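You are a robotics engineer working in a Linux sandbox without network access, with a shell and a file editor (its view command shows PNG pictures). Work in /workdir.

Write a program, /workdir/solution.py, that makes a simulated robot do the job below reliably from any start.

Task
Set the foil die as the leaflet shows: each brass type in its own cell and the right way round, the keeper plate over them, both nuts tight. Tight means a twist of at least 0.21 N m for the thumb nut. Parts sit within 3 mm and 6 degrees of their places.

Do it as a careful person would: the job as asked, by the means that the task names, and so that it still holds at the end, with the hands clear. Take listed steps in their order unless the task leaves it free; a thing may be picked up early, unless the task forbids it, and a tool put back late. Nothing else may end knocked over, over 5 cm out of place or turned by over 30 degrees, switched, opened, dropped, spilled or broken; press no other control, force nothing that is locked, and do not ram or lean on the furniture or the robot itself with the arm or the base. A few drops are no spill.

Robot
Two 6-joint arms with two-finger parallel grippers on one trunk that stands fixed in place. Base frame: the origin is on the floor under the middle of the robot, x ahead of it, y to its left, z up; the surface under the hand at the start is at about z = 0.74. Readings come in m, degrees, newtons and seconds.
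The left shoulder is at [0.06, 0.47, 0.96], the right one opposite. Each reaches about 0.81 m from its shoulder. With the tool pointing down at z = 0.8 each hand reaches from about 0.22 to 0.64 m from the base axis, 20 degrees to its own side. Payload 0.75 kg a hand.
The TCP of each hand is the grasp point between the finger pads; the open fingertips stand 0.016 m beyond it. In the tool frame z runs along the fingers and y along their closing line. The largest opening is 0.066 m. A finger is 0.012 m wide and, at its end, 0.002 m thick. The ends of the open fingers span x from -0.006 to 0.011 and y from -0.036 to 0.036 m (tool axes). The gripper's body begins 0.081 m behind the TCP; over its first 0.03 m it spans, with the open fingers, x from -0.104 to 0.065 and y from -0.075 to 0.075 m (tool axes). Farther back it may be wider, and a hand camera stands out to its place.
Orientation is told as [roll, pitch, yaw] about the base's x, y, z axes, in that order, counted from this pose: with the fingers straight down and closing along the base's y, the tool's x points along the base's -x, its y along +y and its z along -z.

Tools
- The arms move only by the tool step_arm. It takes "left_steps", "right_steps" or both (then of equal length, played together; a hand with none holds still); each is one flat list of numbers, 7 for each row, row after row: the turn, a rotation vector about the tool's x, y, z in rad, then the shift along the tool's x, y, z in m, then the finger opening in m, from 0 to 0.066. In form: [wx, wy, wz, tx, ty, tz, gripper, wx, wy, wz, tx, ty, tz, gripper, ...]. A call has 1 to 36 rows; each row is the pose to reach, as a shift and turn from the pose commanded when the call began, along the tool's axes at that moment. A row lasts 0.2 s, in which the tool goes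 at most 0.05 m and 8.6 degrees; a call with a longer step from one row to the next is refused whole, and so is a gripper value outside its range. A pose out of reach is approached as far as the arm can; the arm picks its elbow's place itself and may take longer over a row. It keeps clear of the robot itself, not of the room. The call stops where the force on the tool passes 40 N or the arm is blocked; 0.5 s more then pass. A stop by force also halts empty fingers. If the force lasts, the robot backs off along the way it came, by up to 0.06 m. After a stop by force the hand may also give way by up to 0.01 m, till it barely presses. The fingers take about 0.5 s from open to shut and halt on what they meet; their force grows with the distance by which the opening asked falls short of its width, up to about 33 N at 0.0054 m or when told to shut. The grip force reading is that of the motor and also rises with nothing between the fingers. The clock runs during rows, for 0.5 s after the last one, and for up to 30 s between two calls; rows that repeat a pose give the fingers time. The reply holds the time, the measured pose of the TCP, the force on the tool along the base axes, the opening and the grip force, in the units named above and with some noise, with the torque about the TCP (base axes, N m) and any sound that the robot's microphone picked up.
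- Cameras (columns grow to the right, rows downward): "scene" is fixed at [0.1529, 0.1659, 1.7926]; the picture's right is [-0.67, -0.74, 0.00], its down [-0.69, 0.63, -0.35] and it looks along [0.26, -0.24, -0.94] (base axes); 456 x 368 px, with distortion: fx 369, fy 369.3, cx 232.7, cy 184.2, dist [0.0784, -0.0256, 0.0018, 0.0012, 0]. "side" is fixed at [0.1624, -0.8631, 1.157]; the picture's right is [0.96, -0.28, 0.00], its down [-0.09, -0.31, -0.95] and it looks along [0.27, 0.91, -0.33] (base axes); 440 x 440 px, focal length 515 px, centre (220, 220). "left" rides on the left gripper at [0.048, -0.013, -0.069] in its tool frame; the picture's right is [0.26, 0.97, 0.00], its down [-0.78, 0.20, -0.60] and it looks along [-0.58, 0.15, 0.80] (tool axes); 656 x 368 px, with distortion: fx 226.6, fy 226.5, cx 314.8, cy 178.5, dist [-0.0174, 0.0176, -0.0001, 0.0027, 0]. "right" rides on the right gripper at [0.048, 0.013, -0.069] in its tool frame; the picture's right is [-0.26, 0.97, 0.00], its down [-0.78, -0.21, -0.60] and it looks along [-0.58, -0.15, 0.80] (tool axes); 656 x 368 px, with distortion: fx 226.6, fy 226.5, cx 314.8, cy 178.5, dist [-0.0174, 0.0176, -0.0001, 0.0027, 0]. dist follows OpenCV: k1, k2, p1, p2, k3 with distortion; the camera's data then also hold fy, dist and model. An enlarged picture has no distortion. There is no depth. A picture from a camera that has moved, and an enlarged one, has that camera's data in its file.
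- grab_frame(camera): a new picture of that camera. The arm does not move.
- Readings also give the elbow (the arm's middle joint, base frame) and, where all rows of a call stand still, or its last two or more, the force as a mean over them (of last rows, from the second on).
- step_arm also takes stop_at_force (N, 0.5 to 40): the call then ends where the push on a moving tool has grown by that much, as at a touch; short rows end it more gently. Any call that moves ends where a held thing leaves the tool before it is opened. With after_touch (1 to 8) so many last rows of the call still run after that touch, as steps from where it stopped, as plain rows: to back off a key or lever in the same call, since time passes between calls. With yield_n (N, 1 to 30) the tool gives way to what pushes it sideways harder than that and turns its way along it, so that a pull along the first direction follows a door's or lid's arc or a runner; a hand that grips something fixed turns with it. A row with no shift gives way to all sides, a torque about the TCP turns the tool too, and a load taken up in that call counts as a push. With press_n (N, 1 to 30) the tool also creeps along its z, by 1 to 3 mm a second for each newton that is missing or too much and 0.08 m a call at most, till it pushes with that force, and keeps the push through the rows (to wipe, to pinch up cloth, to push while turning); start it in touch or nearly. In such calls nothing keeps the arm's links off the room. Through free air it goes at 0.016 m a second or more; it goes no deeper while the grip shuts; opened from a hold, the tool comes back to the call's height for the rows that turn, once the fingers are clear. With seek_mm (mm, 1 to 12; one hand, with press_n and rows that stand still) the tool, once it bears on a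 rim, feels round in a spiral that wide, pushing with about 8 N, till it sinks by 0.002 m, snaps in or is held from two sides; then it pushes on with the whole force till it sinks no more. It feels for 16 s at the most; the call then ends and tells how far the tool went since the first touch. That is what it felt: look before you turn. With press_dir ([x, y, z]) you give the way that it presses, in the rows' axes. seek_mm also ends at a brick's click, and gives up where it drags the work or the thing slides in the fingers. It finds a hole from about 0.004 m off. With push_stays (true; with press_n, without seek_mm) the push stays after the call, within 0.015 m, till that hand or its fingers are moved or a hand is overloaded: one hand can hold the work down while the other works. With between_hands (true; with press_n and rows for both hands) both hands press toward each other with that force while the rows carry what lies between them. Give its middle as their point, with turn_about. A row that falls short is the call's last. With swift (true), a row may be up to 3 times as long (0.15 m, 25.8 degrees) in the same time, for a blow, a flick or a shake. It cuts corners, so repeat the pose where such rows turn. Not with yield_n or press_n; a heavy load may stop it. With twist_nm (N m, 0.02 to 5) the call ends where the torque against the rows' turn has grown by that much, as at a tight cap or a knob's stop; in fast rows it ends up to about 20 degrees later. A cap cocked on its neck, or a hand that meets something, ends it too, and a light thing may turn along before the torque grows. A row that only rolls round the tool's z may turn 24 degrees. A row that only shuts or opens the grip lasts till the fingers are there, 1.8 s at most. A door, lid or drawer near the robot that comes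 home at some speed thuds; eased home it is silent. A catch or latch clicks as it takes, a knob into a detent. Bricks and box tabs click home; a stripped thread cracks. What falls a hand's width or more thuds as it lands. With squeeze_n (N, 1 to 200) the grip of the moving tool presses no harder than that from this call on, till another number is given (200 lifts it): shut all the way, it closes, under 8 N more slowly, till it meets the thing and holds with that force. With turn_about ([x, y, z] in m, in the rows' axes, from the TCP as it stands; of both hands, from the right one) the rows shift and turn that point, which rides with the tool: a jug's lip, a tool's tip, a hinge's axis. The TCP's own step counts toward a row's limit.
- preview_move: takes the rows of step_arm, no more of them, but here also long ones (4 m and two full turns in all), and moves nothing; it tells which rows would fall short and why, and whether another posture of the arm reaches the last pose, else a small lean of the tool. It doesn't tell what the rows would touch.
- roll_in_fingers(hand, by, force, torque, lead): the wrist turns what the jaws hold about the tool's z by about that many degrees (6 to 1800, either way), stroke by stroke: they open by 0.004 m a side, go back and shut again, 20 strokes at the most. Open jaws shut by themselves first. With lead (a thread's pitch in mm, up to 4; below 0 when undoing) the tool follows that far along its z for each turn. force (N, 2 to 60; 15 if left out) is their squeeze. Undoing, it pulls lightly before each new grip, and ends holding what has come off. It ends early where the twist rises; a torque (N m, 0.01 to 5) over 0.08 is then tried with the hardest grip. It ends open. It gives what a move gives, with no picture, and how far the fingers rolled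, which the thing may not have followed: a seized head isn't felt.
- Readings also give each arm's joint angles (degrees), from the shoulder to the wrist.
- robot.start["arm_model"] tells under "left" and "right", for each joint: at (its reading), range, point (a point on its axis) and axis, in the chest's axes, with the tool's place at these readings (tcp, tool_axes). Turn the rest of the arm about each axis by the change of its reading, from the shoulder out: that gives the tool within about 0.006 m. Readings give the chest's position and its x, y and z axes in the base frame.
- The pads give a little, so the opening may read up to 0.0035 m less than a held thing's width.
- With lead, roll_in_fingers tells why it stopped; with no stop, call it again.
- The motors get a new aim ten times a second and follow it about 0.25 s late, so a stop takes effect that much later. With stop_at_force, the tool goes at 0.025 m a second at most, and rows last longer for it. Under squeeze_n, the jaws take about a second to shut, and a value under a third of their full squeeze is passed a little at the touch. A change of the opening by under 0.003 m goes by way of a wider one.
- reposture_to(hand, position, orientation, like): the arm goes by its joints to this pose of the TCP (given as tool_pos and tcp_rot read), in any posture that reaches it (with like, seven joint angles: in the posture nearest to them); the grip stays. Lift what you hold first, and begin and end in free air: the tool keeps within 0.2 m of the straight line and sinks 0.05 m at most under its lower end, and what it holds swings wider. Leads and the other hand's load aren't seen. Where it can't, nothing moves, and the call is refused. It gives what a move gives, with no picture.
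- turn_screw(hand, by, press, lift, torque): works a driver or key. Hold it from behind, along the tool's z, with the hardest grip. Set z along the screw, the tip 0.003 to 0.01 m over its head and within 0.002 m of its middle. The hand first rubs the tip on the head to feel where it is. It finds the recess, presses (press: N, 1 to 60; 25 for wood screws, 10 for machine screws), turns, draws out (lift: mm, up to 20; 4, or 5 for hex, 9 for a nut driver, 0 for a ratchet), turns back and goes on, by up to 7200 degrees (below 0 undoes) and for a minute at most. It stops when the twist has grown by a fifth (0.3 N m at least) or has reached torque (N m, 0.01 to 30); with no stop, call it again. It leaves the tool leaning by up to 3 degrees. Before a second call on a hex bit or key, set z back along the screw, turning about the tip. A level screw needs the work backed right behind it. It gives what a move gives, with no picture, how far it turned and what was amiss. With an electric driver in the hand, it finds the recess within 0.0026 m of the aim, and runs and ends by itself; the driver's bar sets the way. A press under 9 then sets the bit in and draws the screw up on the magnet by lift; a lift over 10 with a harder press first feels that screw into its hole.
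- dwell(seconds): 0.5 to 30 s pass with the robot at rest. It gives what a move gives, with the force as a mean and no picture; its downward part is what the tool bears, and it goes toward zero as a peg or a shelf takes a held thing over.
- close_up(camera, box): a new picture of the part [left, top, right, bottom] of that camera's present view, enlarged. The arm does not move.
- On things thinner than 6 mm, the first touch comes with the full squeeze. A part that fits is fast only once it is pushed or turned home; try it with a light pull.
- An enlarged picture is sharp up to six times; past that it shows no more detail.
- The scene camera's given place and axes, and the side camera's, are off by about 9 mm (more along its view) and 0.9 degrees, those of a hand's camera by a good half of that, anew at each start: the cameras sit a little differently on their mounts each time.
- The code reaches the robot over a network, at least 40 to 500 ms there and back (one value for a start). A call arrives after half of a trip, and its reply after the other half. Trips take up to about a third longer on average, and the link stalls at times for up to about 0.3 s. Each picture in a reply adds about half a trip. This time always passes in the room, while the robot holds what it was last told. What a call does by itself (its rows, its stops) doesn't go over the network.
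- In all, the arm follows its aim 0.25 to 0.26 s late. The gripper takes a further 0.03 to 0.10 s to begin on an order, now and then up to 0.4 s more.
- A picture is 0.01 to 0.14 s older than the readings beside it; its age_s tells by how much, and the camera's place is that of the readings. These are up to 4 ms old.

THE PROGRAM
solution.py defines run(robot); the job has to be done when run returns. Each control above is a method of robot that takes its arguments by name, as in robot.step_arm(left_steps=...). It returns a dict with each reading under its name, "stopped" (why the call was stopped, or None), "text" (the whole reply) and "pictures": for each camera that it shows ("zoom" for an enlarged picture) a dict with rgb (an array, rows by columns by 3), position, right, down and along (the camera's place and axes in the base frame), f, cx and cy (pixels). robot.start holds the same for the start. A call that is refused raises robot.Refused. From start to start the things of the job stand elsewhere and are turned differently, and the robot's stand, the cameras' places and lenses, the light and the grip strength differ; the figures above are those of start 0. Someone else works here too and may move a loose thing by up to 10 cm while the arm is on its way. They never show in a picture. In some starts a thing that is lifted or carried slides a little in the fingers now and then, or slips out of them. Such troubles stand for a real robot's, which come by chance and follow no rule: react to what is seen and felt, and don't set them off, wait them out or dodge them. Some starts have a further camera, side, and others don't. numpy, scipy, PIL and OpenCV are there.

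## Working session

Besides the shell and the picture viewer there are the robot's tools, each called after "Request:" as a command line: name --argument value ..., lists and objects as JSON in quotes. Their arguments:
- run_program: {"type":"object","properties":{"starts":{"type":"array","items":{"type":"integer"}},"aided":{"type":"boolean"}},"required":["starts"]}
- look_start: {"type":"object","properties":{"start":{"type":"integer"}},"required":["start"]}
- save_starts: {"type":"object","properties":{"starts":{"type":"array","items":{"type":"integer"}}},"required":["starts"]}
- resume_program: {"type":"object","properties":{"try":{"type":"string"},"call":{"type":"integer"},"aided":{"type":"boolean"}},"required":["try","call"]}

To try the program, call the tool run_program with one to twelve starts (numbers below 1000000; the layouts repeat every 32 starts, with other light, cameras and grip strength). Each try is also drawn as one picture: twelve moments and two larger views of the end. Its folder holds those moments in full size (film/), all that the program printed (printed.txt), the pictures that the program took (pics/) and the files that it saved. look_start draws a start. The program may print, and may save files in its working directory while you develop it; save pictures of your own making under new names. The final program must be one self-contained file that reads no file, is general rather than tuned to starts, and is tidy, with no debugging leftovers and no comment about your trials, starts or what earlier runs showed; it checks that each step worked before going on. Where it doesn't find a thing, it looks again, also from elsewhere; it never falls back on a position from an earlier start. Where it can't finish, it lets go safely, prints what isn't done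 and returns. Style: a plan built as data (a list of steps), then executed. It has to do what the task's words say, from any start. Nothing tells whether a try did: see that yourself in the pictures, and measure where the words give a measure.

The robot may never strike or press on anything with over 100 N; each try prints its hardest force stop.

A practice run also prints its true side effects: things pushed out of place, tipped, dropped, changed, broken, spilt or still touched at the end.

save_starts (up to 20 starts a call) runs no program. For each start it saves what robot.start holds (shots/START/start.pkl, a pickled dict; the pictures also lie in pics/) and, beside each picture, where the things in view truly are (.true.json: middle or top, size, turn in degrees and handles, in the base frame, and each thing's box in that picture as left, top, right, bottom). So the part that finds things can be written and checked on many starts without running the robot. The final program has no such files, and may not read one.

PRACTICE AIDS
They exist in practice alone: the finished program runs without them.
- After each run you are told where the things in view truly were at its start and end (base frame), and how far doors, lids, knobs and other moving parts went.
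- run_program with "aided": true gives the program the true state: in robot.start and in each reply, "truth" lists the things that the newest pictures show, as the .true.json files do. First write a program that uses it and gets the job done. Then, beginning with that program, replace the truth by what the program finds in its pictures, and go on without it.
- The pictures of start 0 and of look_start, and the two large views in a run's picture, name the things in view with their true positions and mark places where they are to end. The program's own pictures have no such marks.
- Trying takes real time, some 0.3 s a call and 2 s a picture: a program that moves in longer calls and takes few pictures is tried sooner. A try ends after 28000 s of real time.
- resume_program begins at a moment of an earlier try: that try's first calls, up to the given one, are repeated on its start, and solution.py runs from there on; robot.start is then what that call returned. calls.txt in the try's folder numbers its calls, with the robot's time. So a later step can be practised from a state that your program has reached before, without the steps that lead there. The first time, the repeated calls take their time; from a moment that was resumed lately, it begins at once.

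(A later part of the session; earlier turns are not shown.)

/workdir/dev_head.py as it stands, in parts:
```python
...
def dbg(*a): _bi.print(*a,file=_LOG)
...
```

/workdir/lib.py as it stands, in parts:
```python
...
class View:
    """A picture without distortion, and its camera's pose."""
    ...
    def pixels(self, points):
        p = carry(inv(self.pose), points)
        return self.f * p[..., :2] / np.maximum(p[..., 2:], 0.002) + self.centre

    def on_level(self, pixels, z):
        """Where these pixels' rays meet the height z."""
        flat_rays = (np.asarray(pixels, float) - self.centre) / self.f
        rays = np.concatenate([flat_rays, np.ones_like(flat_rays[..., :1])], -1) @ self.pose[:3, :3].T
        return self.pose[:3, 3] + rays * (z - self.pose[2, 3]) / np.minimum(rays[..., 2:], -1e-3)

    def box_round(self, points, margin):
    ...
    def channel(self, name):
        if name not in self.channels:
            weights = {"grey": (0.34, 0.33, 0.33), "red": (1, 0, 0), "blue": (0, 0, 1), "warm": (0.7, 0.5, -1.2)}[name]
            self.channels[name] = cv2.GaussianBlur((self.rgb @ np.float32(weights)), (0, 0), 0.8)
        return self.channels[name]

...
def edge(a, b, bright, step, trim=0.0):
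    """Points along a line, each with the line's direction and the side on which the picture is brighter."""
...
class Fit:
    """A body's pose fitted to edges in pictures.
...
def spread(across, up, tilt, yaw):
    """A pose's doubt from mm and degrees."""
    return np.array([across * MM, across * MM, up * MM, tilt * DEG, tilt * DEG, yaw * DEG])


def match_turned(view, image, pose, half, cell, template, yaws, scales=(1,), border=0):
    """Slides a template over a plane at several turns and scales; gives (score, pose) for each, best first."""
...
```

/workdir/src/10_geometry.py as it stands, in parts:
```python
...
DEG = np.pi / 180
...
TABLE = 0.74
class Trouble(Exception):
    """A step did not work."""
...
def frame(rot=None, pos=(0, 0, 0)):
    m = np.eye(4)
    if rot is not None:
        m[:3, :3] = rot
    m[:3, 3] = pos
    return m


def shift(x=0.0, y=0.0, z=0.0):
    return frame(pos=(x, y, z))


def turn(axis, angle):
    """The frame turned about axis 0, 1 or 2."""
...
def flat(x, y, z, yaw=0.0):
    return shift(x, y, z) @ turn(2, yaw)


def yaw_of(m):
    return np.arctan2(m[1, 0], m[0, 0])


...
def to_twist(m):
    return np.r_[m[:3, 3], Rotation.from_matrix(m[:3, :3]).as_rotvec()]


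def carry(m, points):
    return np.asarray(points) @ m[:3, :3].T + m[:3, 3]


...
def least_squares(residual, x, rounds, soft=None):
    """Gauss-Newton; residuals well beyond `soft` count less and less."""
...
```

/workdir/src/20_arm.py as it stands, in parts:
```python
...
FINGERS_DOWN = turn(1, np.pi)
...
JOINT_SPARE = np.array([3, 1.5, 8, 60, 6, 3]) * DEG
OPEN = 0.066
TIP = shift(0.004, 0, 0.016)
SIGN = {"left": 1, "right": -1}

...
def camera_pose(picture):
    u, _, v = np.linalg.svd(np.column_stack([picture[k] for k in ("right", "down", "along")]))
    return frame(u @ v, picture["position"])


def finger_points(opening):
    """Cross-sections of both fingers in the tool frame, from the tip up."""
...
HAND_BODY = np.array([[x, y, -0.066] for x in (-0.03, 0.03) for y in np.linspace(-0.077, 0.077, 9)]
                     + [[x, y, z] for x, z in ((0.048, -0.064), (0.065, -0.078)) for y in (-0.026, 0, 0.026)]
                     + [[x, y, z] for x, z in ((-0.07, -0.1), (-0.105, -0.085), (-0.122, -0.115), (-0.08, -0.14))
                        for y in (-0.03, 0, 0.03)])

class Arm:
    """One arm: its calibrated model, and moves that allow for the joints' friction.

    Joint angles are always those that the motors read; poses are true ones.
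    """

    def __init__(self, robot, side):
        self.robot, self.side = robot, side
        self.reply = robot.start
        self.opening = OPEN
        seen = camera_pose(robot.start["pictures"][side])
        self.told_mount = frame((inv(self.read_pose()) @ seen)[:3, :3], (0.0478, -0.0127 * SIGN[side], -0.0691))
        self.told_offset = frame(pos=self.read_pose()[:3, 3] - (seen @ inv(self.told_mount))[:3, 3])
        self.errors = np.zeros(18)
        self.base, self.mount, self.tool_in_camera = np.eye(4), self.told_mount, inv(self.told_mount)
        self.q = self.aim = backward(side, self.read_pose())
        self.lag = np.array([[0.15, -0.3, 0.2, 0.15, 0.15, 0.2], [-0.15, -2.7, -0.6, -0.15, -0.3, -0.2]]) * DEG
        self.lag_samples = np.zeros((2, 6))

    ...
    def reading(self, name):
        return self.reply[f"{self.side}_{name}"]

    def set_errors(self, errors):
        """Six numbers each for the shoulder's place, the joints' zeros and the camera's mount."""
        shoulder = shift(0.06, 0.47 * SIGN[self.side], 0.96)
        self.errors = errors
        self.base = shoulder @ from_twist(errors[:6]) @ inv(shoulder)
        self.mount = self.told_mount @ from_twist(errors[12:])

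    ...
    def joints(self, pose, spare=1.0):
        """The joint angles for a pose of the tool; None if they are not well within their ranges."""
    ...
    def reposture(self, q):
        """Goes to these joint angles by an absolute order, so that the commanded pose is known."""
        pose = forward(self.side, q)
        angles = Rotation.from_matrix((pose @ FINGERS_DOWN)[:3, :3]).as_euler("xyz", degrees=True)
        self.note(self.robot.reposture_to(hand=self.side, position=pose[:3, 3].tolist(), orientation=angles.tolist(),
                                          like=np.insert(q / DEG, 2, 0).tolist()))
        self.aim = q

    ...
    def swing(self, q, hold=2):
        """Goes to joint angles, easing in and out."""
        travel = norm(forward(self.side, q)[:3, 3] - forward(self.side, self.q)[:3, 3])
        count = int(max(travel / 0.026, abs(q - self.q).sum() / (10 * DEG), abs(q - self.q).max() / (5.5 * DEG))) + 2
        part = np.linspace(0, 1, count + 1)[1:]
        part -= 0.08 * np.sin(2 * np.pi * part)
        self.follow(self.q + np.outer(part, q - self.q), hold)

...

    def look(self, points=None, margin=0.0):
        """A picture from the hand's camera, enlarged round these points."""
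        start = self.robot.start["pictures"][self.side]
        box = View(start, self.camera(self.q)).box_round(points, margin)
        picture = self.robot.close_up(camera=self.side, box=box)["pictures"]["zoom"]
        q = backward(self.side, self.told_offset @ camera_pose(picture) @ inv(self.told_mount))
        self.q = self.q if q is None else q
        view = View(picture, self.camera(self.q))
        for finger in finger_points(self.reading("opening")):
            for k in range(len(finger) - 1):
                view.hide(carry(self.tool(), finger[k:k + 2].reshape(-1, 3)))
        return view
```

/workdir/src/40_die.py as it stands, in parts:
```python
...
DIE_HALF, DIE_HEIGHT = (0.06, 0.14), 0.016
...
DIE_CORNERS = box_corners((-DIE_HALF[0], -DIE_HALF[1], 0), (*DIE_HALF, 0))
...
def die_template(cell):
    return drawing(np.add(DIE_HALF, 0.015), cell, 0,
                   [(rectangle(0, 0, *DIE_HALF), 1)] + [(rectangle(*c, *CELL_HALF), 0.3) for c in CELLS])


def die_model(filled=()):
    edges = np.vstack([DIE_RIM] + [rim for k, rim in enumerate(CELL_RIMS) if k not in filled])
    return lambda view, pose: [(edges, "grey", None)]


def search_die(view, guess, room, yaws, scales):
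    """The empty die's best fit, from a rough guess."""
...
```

```bash
cd /workdir; cat src/30_view.py src/40_die.py; cat build.py dev_head.py dev_tail.py e1.py
```

```text
# ---------------------------------------------------------------- pictures

class View:
    """A picture without distortion, and its camera's pose."""

    def __init__(self, picture, pose):
        self.rgb, self.pose = picture["rgb"], pose
        self.f, self.centre = picture["f"], np.array([picture["cx"], picture["cy"]])
        self.size = np.array(self.rgb.shape[1::-1])
        self.hidden = np.zeros(self.rgb.shape[:2], np.uint8)
        self.channels = {}

    def pixels(self, points):
        p = carry(inv(self.pose), points)
        return self.f * p[..., :2] / np.maximum(p[..., 2:], 0.002) + self.centre

    def on_level(self, pixels, z):
        """Where these pixels' rays meet the height z."""
        flat_rays = (np.asarray(pixels, float) - self.centre) / self.f
        rays = np.concatenate([flat_rays, np.ones_like(flat_rays[..., :1])], -1) @ self.pose[:3, :3].T
        return self.pose[:3, 3] + rays * (z - self.pose[2, 3]) / np.minimum(rays[..., 2:], -1e-3)

    def box_round(self, points, margin):
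        if points is None:
            return [0, 0, *self.size.tolist()]
        points = np.reshape(points, (-1, 1, 3)) + box_corners([-margin] * 3, [margin] * 3)
        u = np.clip(self.pixels(points.reshape(-1, 3)), 0, self.size)
        half = self.size / 2 * np.clip((np.ptp(u, axis=0) / self.size).max(), 1 / 6, 1)
        middle = np.clip((u.min(0) + u.max(0)) / 2, half, self.size - half)
        return np.clip([middle - half, middle + half], 0, self.size).ravel().tolist()

    def hull(self, points, into):
        u = np.clip(self.pixels(points), -5000, 5000)
        return cv2.fillConvexPoly(into, cv2.convexHull(np.round(u).astype(np.int32)), 1)

    def hide(self, points):
        """Marks what lies behind a convex body as unseen."""
        self.hull(points, self.hidden)

    def sees(self, pixels, hidden=None, rim=3):
        u = np.round(pixels).astype(int)
        inside = ((u >= rim) & (u < self.size - rim)).all(-1)
        u = np.clip(u, 0, self.size - 1)
        return inside & ((self.hidden if hidden is None else hidden)[u[..., 1], u[..., 0]] == 0)

    def channel(self, name):
        if name not in self.channels:
            weights = {"grey": (0.34, 0.33, 0.33), "red": (1, 0, 0), "blue": (0, 0, 1), "warm": (0.7, 0.5, -1.2)}[name]
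            self.channels[name] = cv2.GaussianBlur((self.rgb @ np.float32(weights)), (0, 0), 0.8)
        return self.channels[name]

    def plan(self, image, pose, half, cell, border=0):
        """The image redrawn on the plane of `pose`; columns go along its x, rows along its y."""
        k = np.array([[self.f, 0, self.centre[0]], [0, self.f, self.centre[1]], [0, 0, 1]])
        count = 2 * np.round(np.array(half) / cell).astype(int) + 1
        grid = np.array([[cell, 0, -cell * (count[0] // 2)], [0, cell, -cell * (count[1] // 2)], [0, 0, 1]])
        shrink = self.f * cell / max(norm(pose[:3, 3] - self.pose[:3, 3]), 0.01)
        if shrink > 2 and image.dtype != np.uint8:
            image = cv2.GaussianBlur(image, (0, 0), 0.35 * shrink)
        return cv2.warpPerspective(image, k @ (inv(self.pose) @ pose)[:3][:, [0, 1, 3]] @ grid, tuple(count.tolist()),
                                   flags=cv2.WARP_INVERSE_MAP | cv2.INTER_LINEAR, borderValue=border)


def edge(a, b, bright, step, trim=0.0):
    """Points along a line, each with the line's direction and the side on which the picture is brighter."""
    a, b = np.array(a, float), np.array(b, float)
    length = norm(b - a)
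    count = max(1, int((length - 2 * trim) / step))
    along = trim + (np.arange(count) + 0.5) / count * (length - 2 * trim)
    return np.column_stack([a + np.outer(along, b - a) / length, np.tile(np.r_[(b - a) / length, bright], (count, 1))])


def outline(corners, z, sign, step, trim=0.0):
    """The edges of a level, anticlockwise polygon; sign 1 where it is brighter outside."""
    corners = np.array(corners, float)
    return np.vstack([edge([*a, z], [*b, z], sign * np.array([b[1] - a[1], a[0] - b[0], 0]) / norm(b - a), step, trim)
                      for a, b in zip(corners, np.roll(corners, -1, 0))])


def rectangle(x, y, half_x, half_y):
    return np.array([[x - half_x, y - half_y], [x + half_x, y - half_y], [x + half_x, y + half_y],
                     [x - half_x, y + half_y]])


def ring(x, y, z, radius, sign, count=24):
    c, s = np.cos(np.arange(count) * 2 * np.pi / count), np.sin(np.arange(count) * 2 * np.pi / count)
    return np.column_stack([x + radius * c, y + radius * s, z + 0 * c, -s, c, 0 * c, sign * c, sign * s, 0 * c])


def find_edges(view, pose, edges, channel, reach, hidden=None):
    """Looks across each model edge for a step in the picture.

    Gives the model points for which one was found, its pixels and normals, and how many points were in sight.
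    """
    u = view.pixels(carry(pose, edges[:, :3]))
    sight = view.sees(u, hidden)
    edges, u = edges[sight], u[sight]
    if not len(edges):
        return edges[:, :3], u, u, 0
    along, bright = (view.pixels(carry(pose, edges[:, :3] + edges[:, k:k + 3] * 1e-4)) - u for k in (3, 6))
    along /= norm(along, axis=1)[:, None] + 1e-12
    normal = along[:, ::-1] * (-1, 1)
    normal *= np.sign((normal * bright).sum(1))[:, None]
    offsets = np.arange(-reach - 1.5, reach + 1.51, 0.5)
    profile = 0
    for aside in (-1.5, 0, 1.5):
        at = np.float32(u[:, None] + normal[:, None] * offsets[:, None] + along[:, None] * aside)
        profile += cv2.remap(view.channel(channel), at, None, cv2.INTER_LINEAR, borderMode=cv2.BORDER_REPLICATE) / 3
    slope, offsets = profile[:, 4:] - profile[:, :-4], offsets[2:-2]
    k = np.clip(np.argmax(slope * np.exp(-0.5 * (offsets / reach) ** 2), 1), 1, len(offsets) - 2)
    a, b, c = (slope[np.arange(len(k)), k + d] for d in (-1, 0, 1))
    offset = offsets[k] + 0.25 * np.clip((a - c) / np.minimum(a - 2 * b + c, -1e-6), -2, 2)
    good = (b > 5) & (b >= a) & (b >= c)
    return edges[good, :3], (u + normal * offset[:, None])[good], normal[good], len(edges)


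class Fit:
    """A body's pose fitted to edges in pictures.

    `model(view, pose)` lists (edges, channel, hidden); `spread` is the doubt of the first guess in the body's
    axes, in m and rad; `reaches` are the search widths in pixels, round after round.
    """

    def __init__(self, views, guess, model, spread, reaches=(8, 5, 3, 2)):
        prior = np.diag(1 / np.square(spread))
        self.pose, self.count, self.share, self.weight = guess, 0, 0.0, prior
        for reach in reaches:
            found = [(view, *find_edges(view, self.pose, edges, channel, reach, hidden))
                     for view in views for edges, channel, hidden in model(view, self.pose)]
            if sum(len(f[1]) for f in found) < 8:
                self.count, self.share = 0, 0.0
                return
            for _ in range(4):
                r, jac = (np.concatenate(part) for part in zip(*(self.linearise(*f[:4]) for f in found)))
                w = 1 / (1 + (r / (0.3 * reach)) ** 2) / max(0.4 * reach, 1.2) ** 2
                self.weight = jac.T @ (jac * w[:, None]) + prior
                pull = jac.T @ (w * r) + prior @ to_twist(inv(guess) @ self.pose)
                self.pose = self.pose @ from_twist(-np.linalg.solve(self.weight, pull))
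            self.count = int((abs(r) < 1).sum())
            self.share = self.count / sum(f[4] for f in found)

    def linearise(self, view, points, pixels, normals):
        m = inv(view.pose) @ self.pose
        p = carry(m, points)
        ray = p[:, :2] / p[:, 2:]
        slope = np.column_stack([normals, -(normals * ray).sum(1)]) * view.f / p[:, 2:] @ m[:3, :3]
        return ((view.f * ray + view.centre - pixels) * normals).sum(1), np.hstack([slope, np.cross(points, slope)])


def spread(across, up, tilt, yaw):
    """A pose's doubt from mm and degrees."""
    return np.array([across * MM, across * MM, up * MM, tilt * DEG, tilt * DEG, yaw * DEG])


def match_turned(view, image, pose, half, cell, template, yaws, scales=(1,), border=0):
    """Slides a template over a plane at several turns and scales; gives (score, pose) for each, best first."""
    results = []
    for yaw in yaws:
        for scale in scales:
            plane = pose @ turn(2, yaw)
            plane[:3, 3] += (pose[:3, 3] - view.pose[:3, 3]) * (1 / scale - 1)
            score = cv2.matchTemplate(view.plan(image, plane, half, cell, border), template, cv2.TM_CCOEFF_NORMED)
            _, best, _, at = cv2.minMaxLoc(score)
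            results.append((best, plane @ shift(*(np.array(at) - np.array(score.shape[::-1]) // 2) * cell)))
    return sorted(results, key=lambda result: -result[0])


def drawing(half, cell, ground, shapes):
    """A template: polygons, each with its brightness, on a plain ground."""
    count = 2 * np.round(np.array(half) / cell).astype(int) + 1
    image = np.full(count[::-1] * 4, ground, np.float32)
    for corners, value in shapes:
        at = (np.array(corners) / cell + count / 2) * 4 - 0.5
        cv2.fillPoly(image, [np.round(at * 16).astype(np.int32)], value, shift=4)
    return cv2.resize(image, tuple(count.tolist()), interpolation=cv2.INTER_AREA)


# ---------------------------------------------------------------- the die
# Its frame: the middle of its top face, x away from the robot, y to the left.

DIE_HALF, DIE_HEIGHT = (0.06, 0.14), 0.016
CELL_HALF, CELL_PITCH, CELL_DEPTH = (0.0156, 0.00864), 0.02012, 0.008
CELLS = ([(0.031, (3.5 - k) * CELL_PITCH) for k in range(8)] + [(-0.031, (2 - k) * CELL_PITCH) for k in range(5)])
DIE_CORNERS = box_corners((-DIE_HALF[0], -DIE_HALF[1], 0), (*DIE_HALF, 0))
DIE_RIM = outline(rectangle(0, 0, *DIE_HALF), 0, -1, 0.005)
CELL_RIMS = [outline(rectangle(*cell, *CELL_HALF), 0, 1, 0.003, 0.001) for cell in CELLS]


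def die_template(cell):
    return drawing(np.add(DIE_HALF, 0.015), cell, 0,
                   [(rectangle(0, 0, *DIE_HALF), 1)] + [(rectangle(*c, *CELL_HALF), 0.3) for c in CELLS])


def die_model(filled=()):
    edges = np.vstack([DIE_RIM] + [rim for k, rim in enumerate(CELL_RIMS) if k not in filled])
    return lambda view, pose: [(edges, "grey", None)]


def search_die(view, guess, room, yaws, scales):
    """The empty die's best fit, from a rough guess."""
    cell = 0.002
    starts = match_turned(view, view.channel("red"), guess, np.add(DIE_HALF, room), cell, die_template(cell),
                          yaws, scales, border=50)
    fits = [Fit([view], pose @ shift(y=aside), die_model(), spread(30, 30, 10, 10), (10, 7, 5, 3, 2))
            for _, pose in starts[:3] for aside in (0, -CELL_PITCH, CELL_PITCH)]
    return max(fits, key=lambda fit: fit.count)


def finger_model(opening):
    """The fingertips' outline as the hand's camera sees it, in the tool frame."""
    y = opening / 2
    one = np.vstack([edge((0.009, y + 0.0016, 0.016), (0.0132, y + 0.0098, -0.004), (0.3, 1, 0.3), 0.0015, 0.001),
                     edge((-0.001, y, 0.016), (-0.0073, y + 0.00174, -0.004), (-0.5, -1, 0), 0.0015, 0.001),
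                     edge((-0.001, y, 0.016), (0.009, y, 0.016), (0, -1, 0.5), 0.0008, 0.001)])
    edges = np.vstack([one, one * np.tile((1, -1, 1), 3)])
    return lambda view, pose: [(edges, "blue", np.zeros_like(view.hidden))]


def calibrate_fingers(arm):
    """Finds where the fingertips truly are as seen from the hand's camera, against the mat."""
    view = arm.look(carry(arm.tool(), finger_points(OPEN)[:, :2].reshape(-1, 3)), 0.012)
    model = finger_model(arm.reading("opening"))
    steps = (-0.006, 0, 0.006)
    fits = [Fit([view], view.pose @ shift(x, y, z) @ inv(arm.told_mount), model, spread(10, 10, 0.5, 0.5),
                (24, 14, 8, 4, 2)) for x in steps for y in steps for z in steps]
    best = max(fits, key=lambda fit: fit.count)
    dbg('fingers', arm.side, best.count, best.share, to_twist(inv(view.pose) @ best.pose @ arm.told_mount) * 1000)
    if best.share < 0.6:
        raise Trouble(f"the {arm.side} fingertips are not seen")
    arm.tool_in_camera = inv(view.pose) @ best.pose


def calibrate_joints(arm, die, sightings):
    """Fits the arm's errors to sightings of the die: pairs of joint angles and the die's pose in the camera."""
    doubt = np.r_[spread(15, 8, 0.7, 1.5), np.array([2, 1.5, 1.5, 3, 3, 3]) * DEG, spread(6, 6, 0.6, 0.6)]

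    def residual(errors):
        arm.set_errors(errors)
        misses = [to_twist(inv(die) @ arm.camera(q) @ seen) / spread(0.5, 0.5, 0.2, 0.15) for q, seen in sightings]
        return np.r_[np.ravel(misses), errors / doubt]

    errors = least_squares(residual, arm.errors, 5, soft=3)
    return norm(residual(errors)[:-18].reshape(-1, 6), axis=1)


import glob,sys
src=''.join(open(f).read() for f in sorted(glob.glob('/workdir/src/[0-9]*.py')))
open('/workdir/lib.py','w').write(src)
if len(sys.argv)>1:
    open('/workdir/solution.py','w').write(src+open('/workdir/dev_head.py').read()+open(sys.argv[1]).read()+open('/workdir/dev_tail.py').read())

import pickle as _pk, time as _tm, traceback as _tb, builtins as _bi
_LOG=open('log.txt','w',buffering=1)
def dbg(*a): _bi.print(*a,file=_LOG)
np.set_printoptions(precision=2,suppress=True,linewidth=220)
class _Rec:
    def __init__(s,r): s._r=r; s.start=r.start; s.Refused=r.Refused; s.n=0; s.f=open('rec.pkl','wb'); _pk.dump(('start',{},r.start),s.f)
    def __getattr__(s,n):
        def call(**k):
            r=getattr(s._r,n)(**k); s.n+=1
            q=dict(r); q['pictures']={c:dict(p,rgb=cv2.imencode('.png',p['rgb'])[1]) for c,p in r.get('pictures',{}).items()}
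            _pk.dump((n,k,q),s.f); s.f.flush()
            if r.get('stopped'): dbg('  #%d STOPPED'%s.n,n,r['stopped'])
            for l in r['text'].split('\n'):
                if 'reach' in l or 'sound' in l.lower() or 'heard' in l: dbg('  #%d'%s.n,l)
            return r
        return call

_run=run
def run(robot):
    global REC
    REC=_Rec(robot); t=_tm.time()
    try: _run(REC)
    except Exception: dbg(_tb.format_exc()); _bi.print(_tb.format_exc()[-300:])
    dbg('real time',round(_tm.time()-t),'calls',REC.n)
def run(robot):
    global HOLD
    HOLD=2
    rng=np.random.default_rng(1)
    A={s:Arm(robot,s) for s in SIGN}
    for s,a in A.items():
        a.reposture(a.joints(shift(.3,.42*SIGN[s],.98)@FINGERS_DOWN))
    for s,a in A.items():
        HOLD=2 if s=='left' else 5
        G0=shift(.48,.04*SIGN[s],.84)@turn(0,-28*DEG*SIGN[s])@turn(2,-90*DEG*SIGN[s])@FINGERS_DOWN
        q=a.joints(G0); a.follow(np.linspace(a.q,q,20)[1:])
        for k in (1,0,1,0): a.follow(np.linspace(a.q,q+k*np.array([2,-2,3,2,2,2])*DEG,5)[1:])
        dbg(a.lag/DEG)
        R=[];R2=[]
        for t in range(10):
            G=shift(*rng.uniform(-.008,.008,3))@G0; q=a.joints(G); e=[]
            def er(G): E=a.tool(); return np.r_[(E[:3,3]-G[:3,3])*1000,Rotation.from_matrix((E@inv(G))[:3,:3]).as_rotvec()/DEG]
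            for it in range(4):
                b,hd=a.follow([q]); e.append(er(G))
                if t>7: dbg(s,t,it,((q-b)/DEG),((a.q-q)/DEG*hd),e[-1])
            for k in range(1,3):
                G2=shift(z=-.008*k)@G; a.follow([a.joints(shift(z=.002*j)@G2) for j in (3,2,1,0)]); e.append(er(G2))
            R.append(e)
        dbg(np.sqrt(np.mean(np.square(R),0))); dbg(a.lag/DEG)
        a.follow(np.linspace(a.q,a.joints(shift(.3,.42*SIGN[s],.98)@FINGERS_DOWN),20)[1:])
```

View /workdir/start0/pics/000_scene.png

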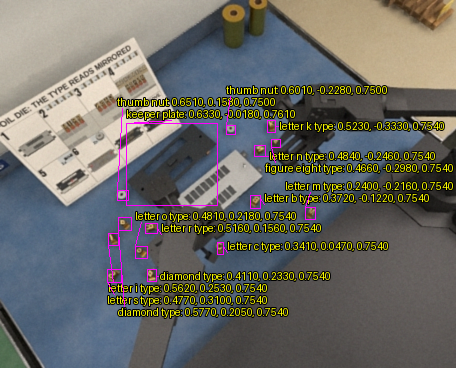

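```bash
cd /workdir; cat tr.py; python3 -c "
import json
d=json.load(open('shots/0/pics/000_scene.true.json'))
print(json.dumps(d)[:2500])
"; ls shots/0 shots/0/pics; ls runs; ls runs/00[1-5]*/pics | head -60; ls v
```

```text
import json,glob,pickle,sys
def truth(s):
    T={}
    for f in glob.glob(f'/workdir/shots/{s}/pics/*.true.json'):
        for t in json.load(open(f))['things']:
            T[(t['name'],tuple(t['centre']))]=t
    return list(T.values())
if __name__=='__main__':
  for s in range(32):
    T=truth(s)
    d=pickle.load(open(f'shots/{s}/start.pkl','rb'))
    print(s,len(T),list(d['pictures']),d['chest position'],d['left_tool_pos'],d['right_tool_pos'])
    print('   ',' '.join(f"{t['name'].replace('letter ','').replace(' type','')[:3]}({t['centre'][0]:.2f},{t['centre'][1]:.2f},{t['yaw']:.0f})" for t in sorted(T,key=lambda t:t['name'])))
{"time_s": 0.0, "things": [{"name": "letter b type", "centre": [0.372, -0.122, 0.754], "size": [0.016, 0.03, 0.027], "yaw": -167.0, "tilt": 0, "foot_top_z": [0.74, 0.767], "box": [250, 195, 260, 208]}, {"name": "letter r type", "centre": [0.516, 0.156, 0.754], "size": [0.016, 0.03, 0.027], "yaw": 156.0, "tilt": 0, "foot_top_z": [0.74, 0.767], "box": [145, 223, 157, 233]}, {"name": "letter i type", "centre": [0.562, 0.253, 0.754], "size": [0.016, 0.03, 0.027], "yaw": -106.0, "tilt": 0, "foot_top_z": [0.74, 0.767], "box": [108, 233, 118, 245]}, {"name": "letter m type", "centre": [0.24, -0.216, 0.754], "size": [0.016, 0.03, 0.027], "yaw": -161.0, "tilt": 0, "foot_top_z": [0.74, 0.767], "box": [305, 207, 315, 219]}, {"name": "letter c type", "centre": [0.341, 0.047, 0.754], "size": [0.016, 0.03, 0.027], "yaw": 51.0, "tilt": 0, "foot_top_z": [0.74, 0.767], "box": [217, 242, 223, 254]}, {"name": "letter a type", "centre": [0.393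, -0.324, 0.754], "size": [0.016, 0.03, 0.027], "yaw": -10.0, "tilt": 0, "foot_top_z": [0.74, 0.767]}, {"name": "letter s type", "centre": [0.477, 0.31, 0.754], "size": [0.016, 0.03, 0.027], "yaw": -162.0, "tilt": 0, "foot_top_z": [0.74, 0.767], "box": [107, 269, 121, 282]}, {"name": "letter k type", "centre": [0.523, -0.333, 0.754], "size": [0.016, 0.03, 0.027], "yaw": 62.0, "tilt": 0, "foot_top_z": [0.74, 0.767], "box": [267, 120, 275, 132]}, {"name": "diamond type", "centre": [0.411, 0.233, 0.754], "size": [0.016, 0.03, 0.027], "yaw": -119.0, "tilt": 0, "foot_top_z": [0.74, 0.767], "box": [147, 269, 156, 281]}, {"name": "letter n type", "centre": [0.484, -0.246, 0.754], "size": [0.016, 0.03, 0.027], "yaw": -14.0, "tilt": 0, "foot_top_z": [0.74, 0.767], "box": [254, 145, 265, 156]}, {"name": "letter o type", "centre": [0.481, 0.218, 0.754], "size": [0.016, 0.03, 0.027], "yaw": -81.0, "tilt": 0, "foot_top_z": [0.74, 0.767], "box": [135, 246, 147, 258]}, {"name": "figure eight type", "centre": [0.466, -0.298, 0.754], "size": [0.016, 0.03, 0.027], "yaw": -99.0, "tilt": 0, "foot_top_z": [0.74, 0.767], "box": [271, 139, 280, 147]}, {"name": "diamond type", "centre": [0.577, 0.205, 0.754], "size": [0.016, 0.03, 0.027], "yaw": -85.0, "tilt": 0, "foot_top_z": [0.74, 0.767], "box": [118, 217, 131, 230]}, {"name": "keeper plate", "centre": [0.633, -0.018, 0.761], "size": [0.276, 0.108, 0.014], "yaw": -85.0, "tilt": 0, "foot_top_z": [0.754, 0.768], "box": [126, 123, 217, 205]}, {"name": "thumb nut", "centre": [0.651, 0.158, 0.75], "size": [0.028,
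shots/0:
pics
start.pkl

shots/0/pics:
000_left.json
000_left.png
000_left.true.json
000_right.json
000_right.png
000_right.true.json
000_scene.json
000_scene.png
000_scene.true.json
000_side.json
000_side.png
000_side.true.json
003_start0
004_start0
005_start0
006_start0
006_start32
007_start0
008_start1
009_start1
runs/003_start0/pics:
000_left.json
000_left.png
000_right.json
000_right.png
000_scene.json
000_scene.png
000_side.json
000_side.png
001_zoom.json
001_zoom.png
002_zoom.json
002_zoom.png
003_zoom.json
003_zoom.png
004_zoom.json
004_zoom.png
005_zoom.json
005_zoom.png
006_zoom.json
006_zoom.png
007_zoom.json
007_zoom.png
008_zoom.json
008_zoom.png
009_zoom.json
009_zoom.png

runs/004_start0/pics:
000_left.json
000_left.png
000_right.json
000_right.png
000_scene.json
000_scene.png
000_side.json
000_side.png
003_left.json
003_left.png
009_left.json
009_left.png
032_left.json
032_left.png
033_zoom.json
033_zoom.png
034_zoom.json
034_zoom.png

runs/005_start0/pics:
000_left.json
000_left.png
000_right.json
000_right.png
000_scene.json
000_scene.png
000_side.json
000_side.png
002_zoom.json
002_zoom.png
003_zoom.json
a.png
```

```bash
cd /workdir; python3 -c "
import cv2,numpy as np
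ims=[cv2.imread(f) for f in ['runs/004_start0/pics/032_left.png','runs/004_start0/pics/033_zoom.png','runs/004_start0/pics/034_zoom.png','runs/005_start0/pics/003_zoom.png']]
ims=[cv2.resize(i,(656,373)) for i in ims]
cv2.imwrite('v/a.png',np.vstack([np.hstack(ims[:2]),np.hstack(ims[2:])]))
"
```

```text
(no output)
```

View /workdir/v/a.png

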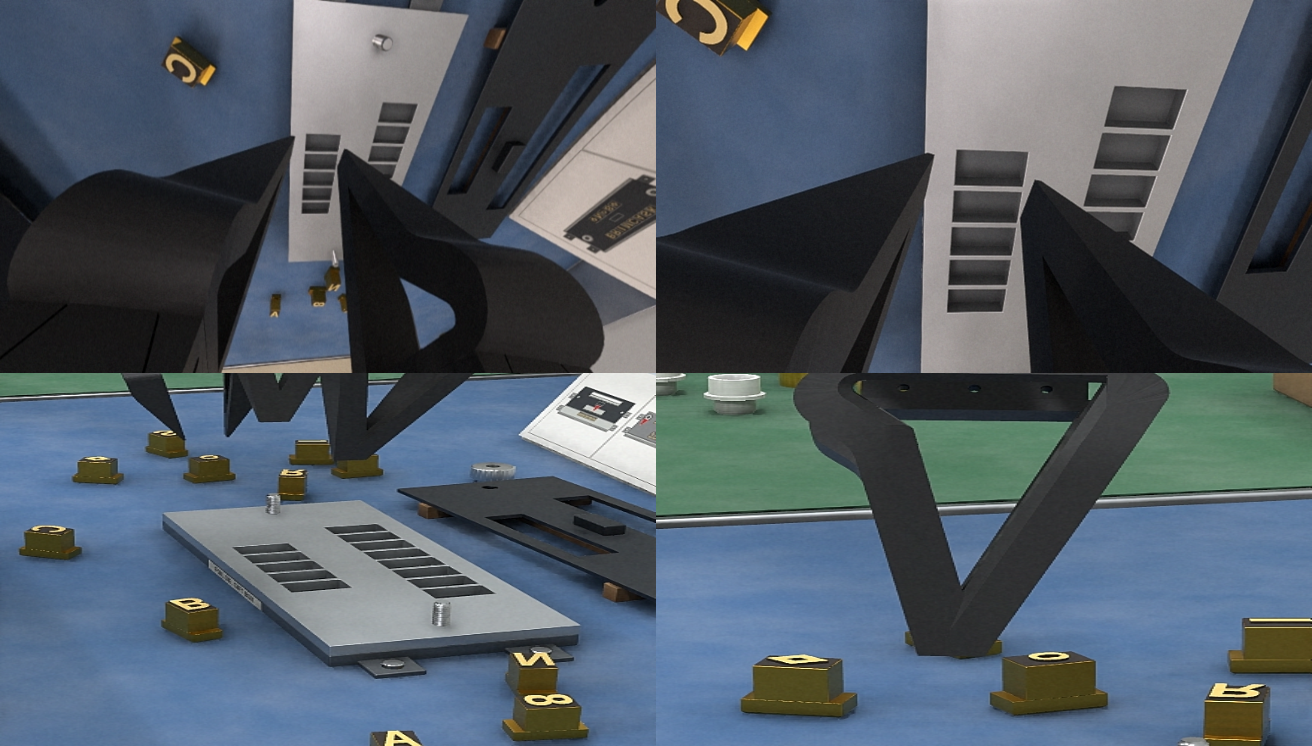

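```bash
cd /workdir; python3 -c "
import pickle,numpy as np
np.set_printoptions(precision=2,suppress=True,linewidth=200)
for s in range(32):
    d=pickle.load(open(f'shots/{s}/start.pkl','rb'))
    p=d['pictures']['scene']; print(s,np.array(p['position']),np.array(p['along']),round(p['f']),p['rgb'].shape[:2],'side' in d['pictures'])
print(p.keys())
"; python3 -c "
import cv2,numpy as np
ims=[cv2.imread(f'/workdir/shots/{s}/pics/000_scene.png') for s in range(1,13)]
ims=[cv2.resize(i,(400,323)) for i in ims]
cv2.imwrite('/workdir/v/a.png',np.vstack([np.hstack(ims[k:k+4]) for k in (0,4,8)]))
"
```

```text
0 [0.15 0.17 1.79] [ 0.26 -0.24 -0.94] 369 (368, 456) True
1 [0.29 0.24 1.74] [ 0.13 -0.29 -0.95] 398 (368, 456) True
2 [0.44 0.11 1.8 ] [ 0.   -0.13 -0.99] 363 (368, 456) True
3 [0.28 0.15 1.78] [ 0.18 -0.18 -0.97] 422 (368, 456) True
4 [0.23 0.12 1.73] [ 0.23 -0.21 -0.95] 398 (368, 456) True
5 [0.16 0.1  2.14] [ 0.21 -0.14 -0.97] 498 (368, 456) True
6 [0.29 0.14 1.75] [ 0.11 -0.23 -0.97] 388 (368, 456) True
7 [0.27 0.2  1.78] [ 0.12 -0.32 -0.94] 408 (368, 456) True
8 [0.39 0.14 1.79] [ 0.02 -0.16 -0.99] 394 (368, 456) True
9 [0.11 0.08 2.06] [ 0.3  -0.14 -0.94] 498 (368, 456) True
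10 [-0.06  0.02  2.09] [ 0.37 -0.06 -0.93] 498 (368, 456) True
11 [ 0.48 -0.06  1.79] [-0.04 -0.07 -1.  ] 355 (368, 456) True
12 [ 0.5  -0.2   1.81] [-0.02  0.07 -1.  ] 370 (368, 456) True
13 [0.21 0.03 1.8 ] [ 0.21 -0.15 -0.96] 401 (368, 456) True
14 [0.28 0.06 1.81] [ 0.1  -0.18 -0.98] 362 (368, 456) True
15 [0.31 0.09 1.78] [ 0.08 -0.2  -0.98] 393 (368, 456) True
16 [0.15 0.13 1.76] [ 0.27 -0.25 -0.93] 379 (368, 456) True
17 [0.23 0.37 1.78] [ 0.16 -0.32 -0.93] 402 (368, 456) True
18 [0.33 0.23 1.74] [ 0.11 -0.26 -0.96] 366 (368, 456) True
19 [0.3  0.13 1.76] [ 0.08 -0.26 -0.96] 399 (368, 456) True
20 [ 0.31 -0.11  1.78] [ 0.11  0.04 -0.99] 313 (368, 456) True
21 [0.31 0.27 1.77] [ 0.13 -0.24 -0.96] 418 (368, 456) True
22 [ 0.3  -0.11  1.77] [ 0.12  0.06 -0.99] 327 (368, 456) True
23 [0.27 0.3  1.77] [ 0.12 -0.25 -0.96] 353 (368, 456) True
24 [0.32 0.26 1.73] [ 0.23 -0.28 -0.93] 428 (368, 456) True
25 [ 0.29 -0.22  1.8 ] [ 0.12  0.07 -0.99] 304 (368, 456) True
26 [0.23 0.25 1.76] [ 0.12 -0.37 -0.92] 391 (368, 456) True
27 [0.15 0.01 2.11] [ 0.25 -0.11 -0.96] 498 (368, 456) True
28 [0.32 0.19 1.78] [ 0.05 -0.24 -0.97] 382 (368, 456) True
29 [ 0.48 -0.12  1.82] [-0.01  0.05 -1.  ] 356 (368, 456) True
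30 [0.22 0.24 1.74] [ 0.18 -0.26 -0.95] 380 (368, 456) True
31 [0.28 0.18 1.71] [ 0.17 -0.32 -0.93] 400 (368, 456) True
dict_keys(['position', 'right', 'down', 'along', 'f', 'cx', 'cy', 'fy', 'dist', 'model', 'age_s', 'rgb'])
```

View /workdir/v/a.png

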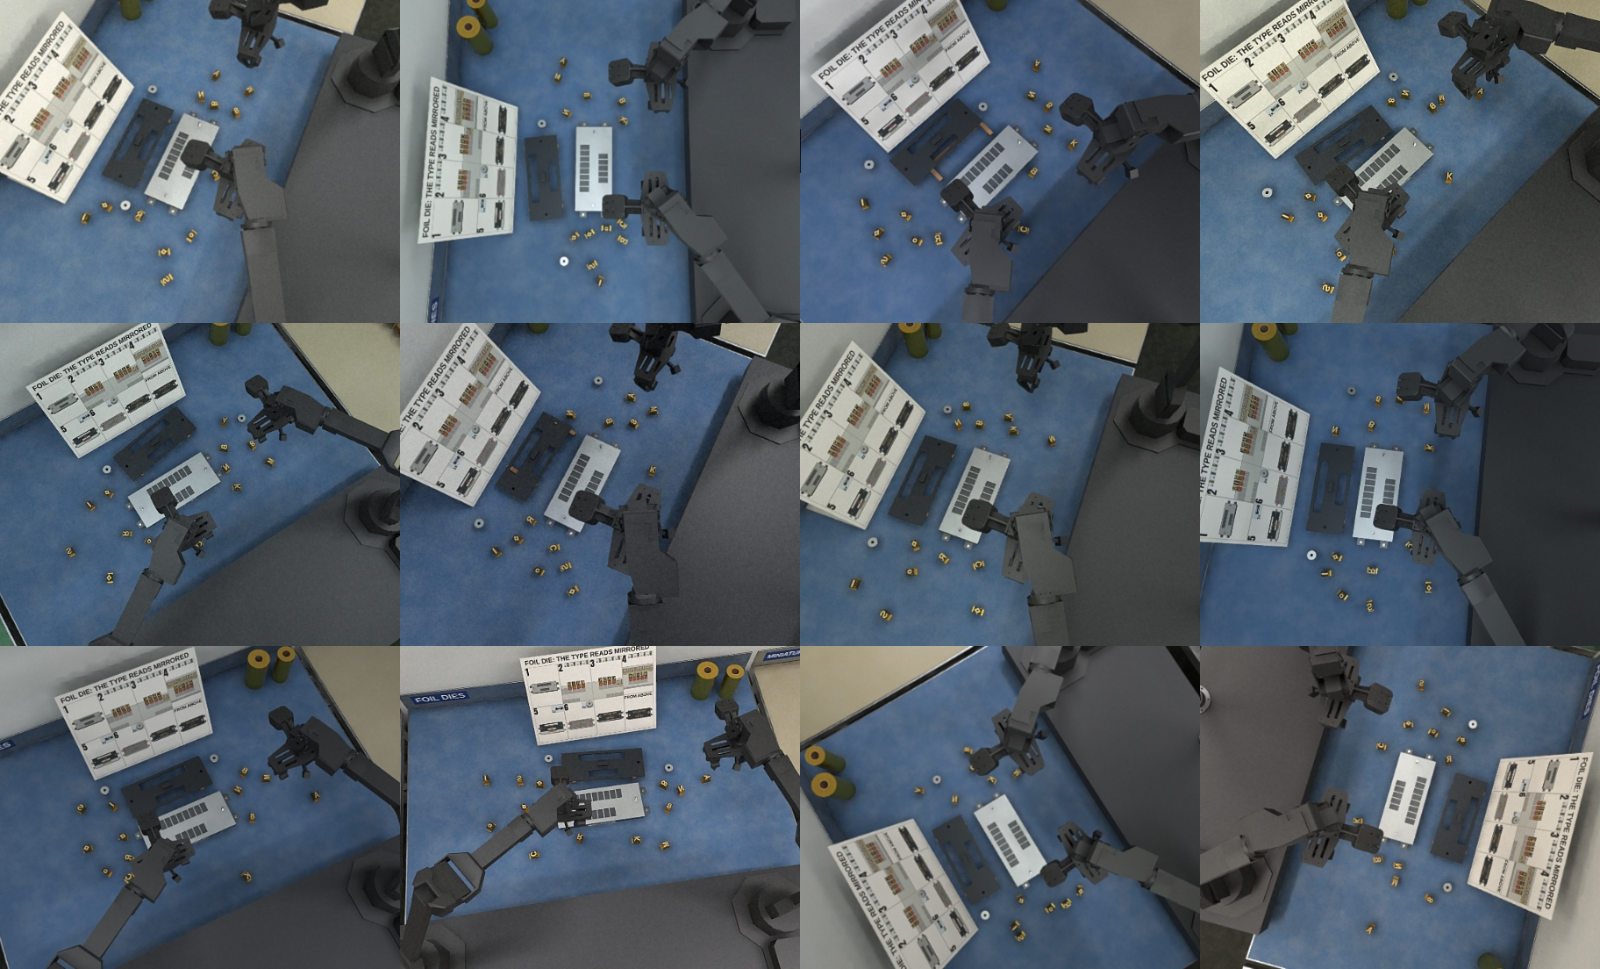

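```bash
cd /workdir; python3 - <<'E'
import re
s=open('src/40_die.py').read()
s=s[:s.index('def finger_model')]
open('src/40_die.py','w').write(s)
open('src/50_calibration.py','w').write('''# ---------------------------------------------------------------- calibration

def finger_model(opening):
    """The fingertips' outline as the hand's camera sees it, in the tool frame."""
    y = opening / 2
    one = np.vstack([edge((0.009, y + 0.0016, 0.016), (0.0132, y + 0.0098, -0.004), (0.3, 1, 0.3), 0.0015, 0.001),
                     edge((-0.001, y, 0.016), (-0.0073, y + 0.00174, -0.004), (-0.5, -1, 0), 0.0015, 0.001),
                     edge((-0.001, y, 0.016), (0.009, y, 0.016), (0, -1, 0.5), 0.0008, 0.001)])
    edges = np.vstack([one, one * np.tile((1, -1, 1), 3)])
    return lambda view, pose: [(edges, "blue", np.zeros_like(view.hidden))]


def calibrate_fingers(arm):
    """Finds where the fingertips truly are as seen from the hand's camera, against the mat."""
    view = arm.look(carry(arm.tool(), finger_points(OPEN)[:, :2].reshape(-1, 3)), 0.012)
    model = finger_model(arm.reading("opening"))
    steps = (-0.006, 0, 0.006)
    fits = [Fit([view], view.pose @ shift(x, y, z) @ inv(arm.told_mount), model, spread(10, 10, 0.5, 0.5),
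                (24, 14, 8, 4, 2)) for x in steps for y in steps for z in steps]
    best = max(fits, key=lambda fit: fit.count)
    dbg('fingers', arm.side, best.count, best.share, to_twist(inv(view.pose) @ best.pose @ arm.told_mount) * 1000)
    if best.share < 0.6:
        raise Trouble(f"the {arm.side} fingertips are not seen")
    arm.tool_in_camera = inv(view.pose) @ best.pose


def fit_joints(arm, die, sightings):
    """Fits the arm's errors to sightings of the die; gives each sighting's misfit in standard deviations."""
    doubt = np.r_[spread(15, 8, 0.7, 1.5), np.array([2, 1.5, 1.5, 3, 3, 3]) * DEG, spread(6, 6, 0.6, 0.6)]

    def residual(errors):
        arm.set_errors(errors)
        misses = [scale @ to_twist(inv(die) @ arm.camera(q) @ seen) for q, seen, scale in sightings]
        return np.r_[np.ravel(misses), errors / doubt]

    errors = least_squares(residual, arm.errors, 5, soft=3)
    return norm(residual(errors)[:-18].reshape(-1, 6), axis=1)


def sighting(arm, view, fit):
    doubt = inv(fit.weight) + np.diag(spread(0.4, 0.4, 0.15, 0.12) ** 2)
    return arm.q, inv(view.pose) @ fit.pose, np.linalg.cholesky(inv(doubt)).T


def calibrate_joints(arm, die):
    """Views the empty die from very different postures, and fits the arm's errors to what is seen."""
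    stands = np.array([q for q, slant in arm.viewpoints(die[:3, 3], (0.2, 0.28), floor=TABLE + 0.11) if slant < 52 * DEG])
    chosen = [stands[np.argmin(norm(stands - arm.q, axis=1))]]
    while len(chosen) < 10:
        apart = norm((stands[:, None] - chosen) * (3, 2, 2, 1, 1, 0.4), axis=2).min(1)
        chosen.append(stands[np.argmax(apart)])
    sightings = []
    while chosen:
        arm.swing(chosen.pop(int(np.argmin([abs(q - arm.q).sum() for q in chosen]))))
        view = arm.look(carry(die, DIE_CORNERS), 0.03 if len(sightings) < 3 else 0.008)
        fit = Fit([view], die, die_model(), spread(10, 10, 3, 3), (12, 8, 5, 3, 2))
        if fit.share < 0.6:
            fit = search_die(view, die, 0.07, np.arange(-12, 13, 3) * DEG, (0.92, 1, 1.08))
        dbg('die', arm.side, arm.q / DEG, fit.count, round(fit.share, 2), to_twist(inv(die) @ fit.pose) * np.repeat([1000, 1 / DEG], 3))
        if fit.share > 0.6 and fit.count > 100:
            sightings.append(sighting(arm, view, fit))
            misfit = fit_joints(arm, die, sightings)
    if len(sightings) < 6:
        raise Trouble(f"the {arm.side} camera does not find the die")
    dbg('misfit', misfit, arm.errors * np.repeat([1000, 1 / DEG, 1 / DEG, 1 / DEG, 1000, 1 / DEG], 3), arm.lag / DEG)


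''')
s=open('src/20_arm.py').read()
s=s.replace('''class Arm:
''','''def hand_points(opening):
    return np.vstack([finger_points(opening).reshape(-1, 3), HAND_BODY])


def leaning(heading, lean, roll=0.0):
    """The tool with its fingers slanting toward `heading`; without roll its camera is on the lower side."""
    return turn(2, heading) @ turn(1, -lean) @ FINGERS_DOWN @ turn(2, roll)


class Arm:
''')
s=s.replace('''        self.opening = OPEN
''','''        self.opening = OPEN
        self.shoulder = np.array([0.06, 0.47 * SIGN[side], 0.96])
''')
s=s.replace('''        shoulder = shift(0.06, 0.47 * SIGN[self.side], 0.96)
        self.errors = errors
''','''        shoulder = frame(pos=self.shoulder)
        self.errors = errors
''')
s=s.replace('''    def look(self, points=None''','''    def heading(self, point):
        return np.arctan2(point[1] - self.shoulder[1], point[0] - self.shoulder[0])

    def viewpoints(self, target, distances, floor):
        """Joint angles that put the target between the open fingers in the picture, each with the view's slant."""
        found, hand = [], hand_points(OPEN)
        for lean, aside, roll, down in itertools.product((-10, 5, 20, 35), (-20, 0, 20), range(-150, 151, 30), (-0.4, 0)):
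            tool = turn(2, self.heading(target)) @ turn(0, aside * DEG) @ leaning(0, lean * DEG, roll * DEG)
            camera = tool @ inv(self.tool_in_camera)
            ray = camera[:3, :3] @ (0, down, 1) / np.hypot(down, 1)
            for distance in distances:
                pose = frame(tool[:3, :3], target - distance * ray - camera[:3, 3])
                q = self.joints(pose, spare=1.5)
                if q is not None and carry(pose, hand)[:, 2].min() > floor and carry(pose, hand)[:, 0].max() < BACK:
                    found.append((q, np.arccos(-ray[2])))
        return found

    def look(self, points=None''')
s=s.replace("OPEN = 0.066\n","OPEN = 0.066\nBACK = 0.70\n")
open('src/20_arm.py','w').write(s)
s=open('src/10_geometry.py').read()
open('src/10_geometry.py','w').write('import itertools\n\n'+s)
E
cat > e2.py <<'E'
def scene_look(robot, pose, points, margin):
    start = robot.start["pictures"]["scene"]
    box = View(start, pose).box_round(points, margin)
    return View(robot.close_up(camera="scene", box=box)["pictures"]["zoom"], pose)
def run(robot):
    A={s:Arm(robot,s) for s in SIGN}
    for s,a in A.items():
        a.reposture(a.joints(shift(.27,.56*SIGN[s],.93)@leaning(0,10*DEG)))
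    pose=camera_pose(robot.start['pictures']['scene'])
    v=scene_look(robot,pose,None,0)
    cell=0.004
    g=flat(.48,0,TABLE+DIE_HEIGHT)
    die=match_turned(v,v.channel('red'),g,(.25,.45),cell,die_template(cell),np.arange(-12,13,4)*DEG,border=50)[0][1]
    v=scene_look(robot,pose,carry(die,DIE_CORNERS),0.03)
    fit=search_die(v,die,.03,np.arange(-4,5,2)*DEG,(1,))
    dbg(fit.count,fit.share,to_twist(fit.pose))
    die=flat(*v.on_level(v.pixels(fit.pose[:3,3]),TABLE+DIE_HEIGHT),yaw_of(fit.pose))
    for s,a in A.items():
        home=a.q
        calibrate_fingers(a)
        calibrate_joints(a,die)
        views=[]
        if robot.start.get('truth'):
            T=[t for t in robot.start['truth']]
        a.swing(home)
    _pk.dump((die,{s:(a.errors,a.tool_in_camera,a.lag,a.told_mount,a.told_offset) for s,a in A.items()}),open('cal.pkl','wb'))
E
python3 build.py e2.py
```

```text
(no output)
```

Request:
run_program --starts '[0]'

```text
start 0: the program ran to its end; ended at 157 s after 52 calls; force stops 0; side effects: none; picture: runs/010_start0/film.png
truly, at the start (base frame, m): letter b type middle [0.372, -0.122, 0.754], turned -167.0 degrees; letter r type middle [0.516, 0.156, 0.754], turned 156.0 degrees; letter i type middle [0.562, 0.253, 0.754], turned -106.0 degrees; letter m type middle [0.24, -0.216, 0.754], turned -161.0 degrees; letter c type middle [0.341, 0.047, 0.754], turned 51.0 degrees; letter a type middle [0.393, -0.324, 0.754], turned -10.0 degrees; letter s type middle [0.477, 0.31, 0.754], turned -162.0 degrees; letter k type middle [0.523, -0.333, 0.754], turned 62.0 degrees; diamond type middle [0.411, 0.233, 0.754], turned -119.0 degrees; letter n type middle [0.484, -0.246, 0.754], turned -14.0 degrees; letter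 o type middle [0.481, 0.218, 0.754], turned -81.0 degrees; figure eight type middle [0.466, -0.298, 0.754], turned -99.0 degrees; diamond type middle [0.577, 0.205, 0.754], turned -85.0 degrees; keeper plate middle [0.633, -0.018, 0.761], turned -85.0 degrees; thumb nut middle [0.651, 0.158, 0.75], turned -102.0 degrees; thumb nut middle [0.601, -0.228, 0.75], turned -83.0 degrees
truly, at the end (base frame, m): letter b type middle [0.372, -0.122, 0.754], turned -167.0 degrees; letter r type middle [0.516, 0.156, 0.754], turned 156.0 degrees; letter i type middle [0.562, 0.253, 0.754], turned -106.0 degrees; letter m type middle [0.24, -0.216, 0.754], turned -161.0 degrees; letter c type middle [0.341, 0.047, 0.754], turned 51.0 degrees; letter a type middle [0.393, -0.324, 0.754], turned -10.0 degrees; letter s type middle [0.477, 0.31, 0.754], turned -162.0 degrees; letter k type middle [0.523, -0.333, 0.754], turned 62.0 degrees; diamond type middle [0.411, 0.233, 0.754], turned -119.0 degrees; letter n type middle [0.484, -0.246, 0.754], turned -14.0 degrees; letter o type middle [0.481, 0.218, 0.754], turned -81.0 degrees; figure eight type middle [0.466, -0.298, 0.754], turned -99.0 degrees; diamond type middle [0.577, 0.205, 0.754], turned -85.0 degrees; keeper plate middle [0.633, -0.018, 0.761], turned -85.0 degrees; thumb nut middle [0.651, 0.158, 0.75], turned -102.0 degrees; thumb nut middle [0.601, -0.228, 0.75], turned -83.0 degrees
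```

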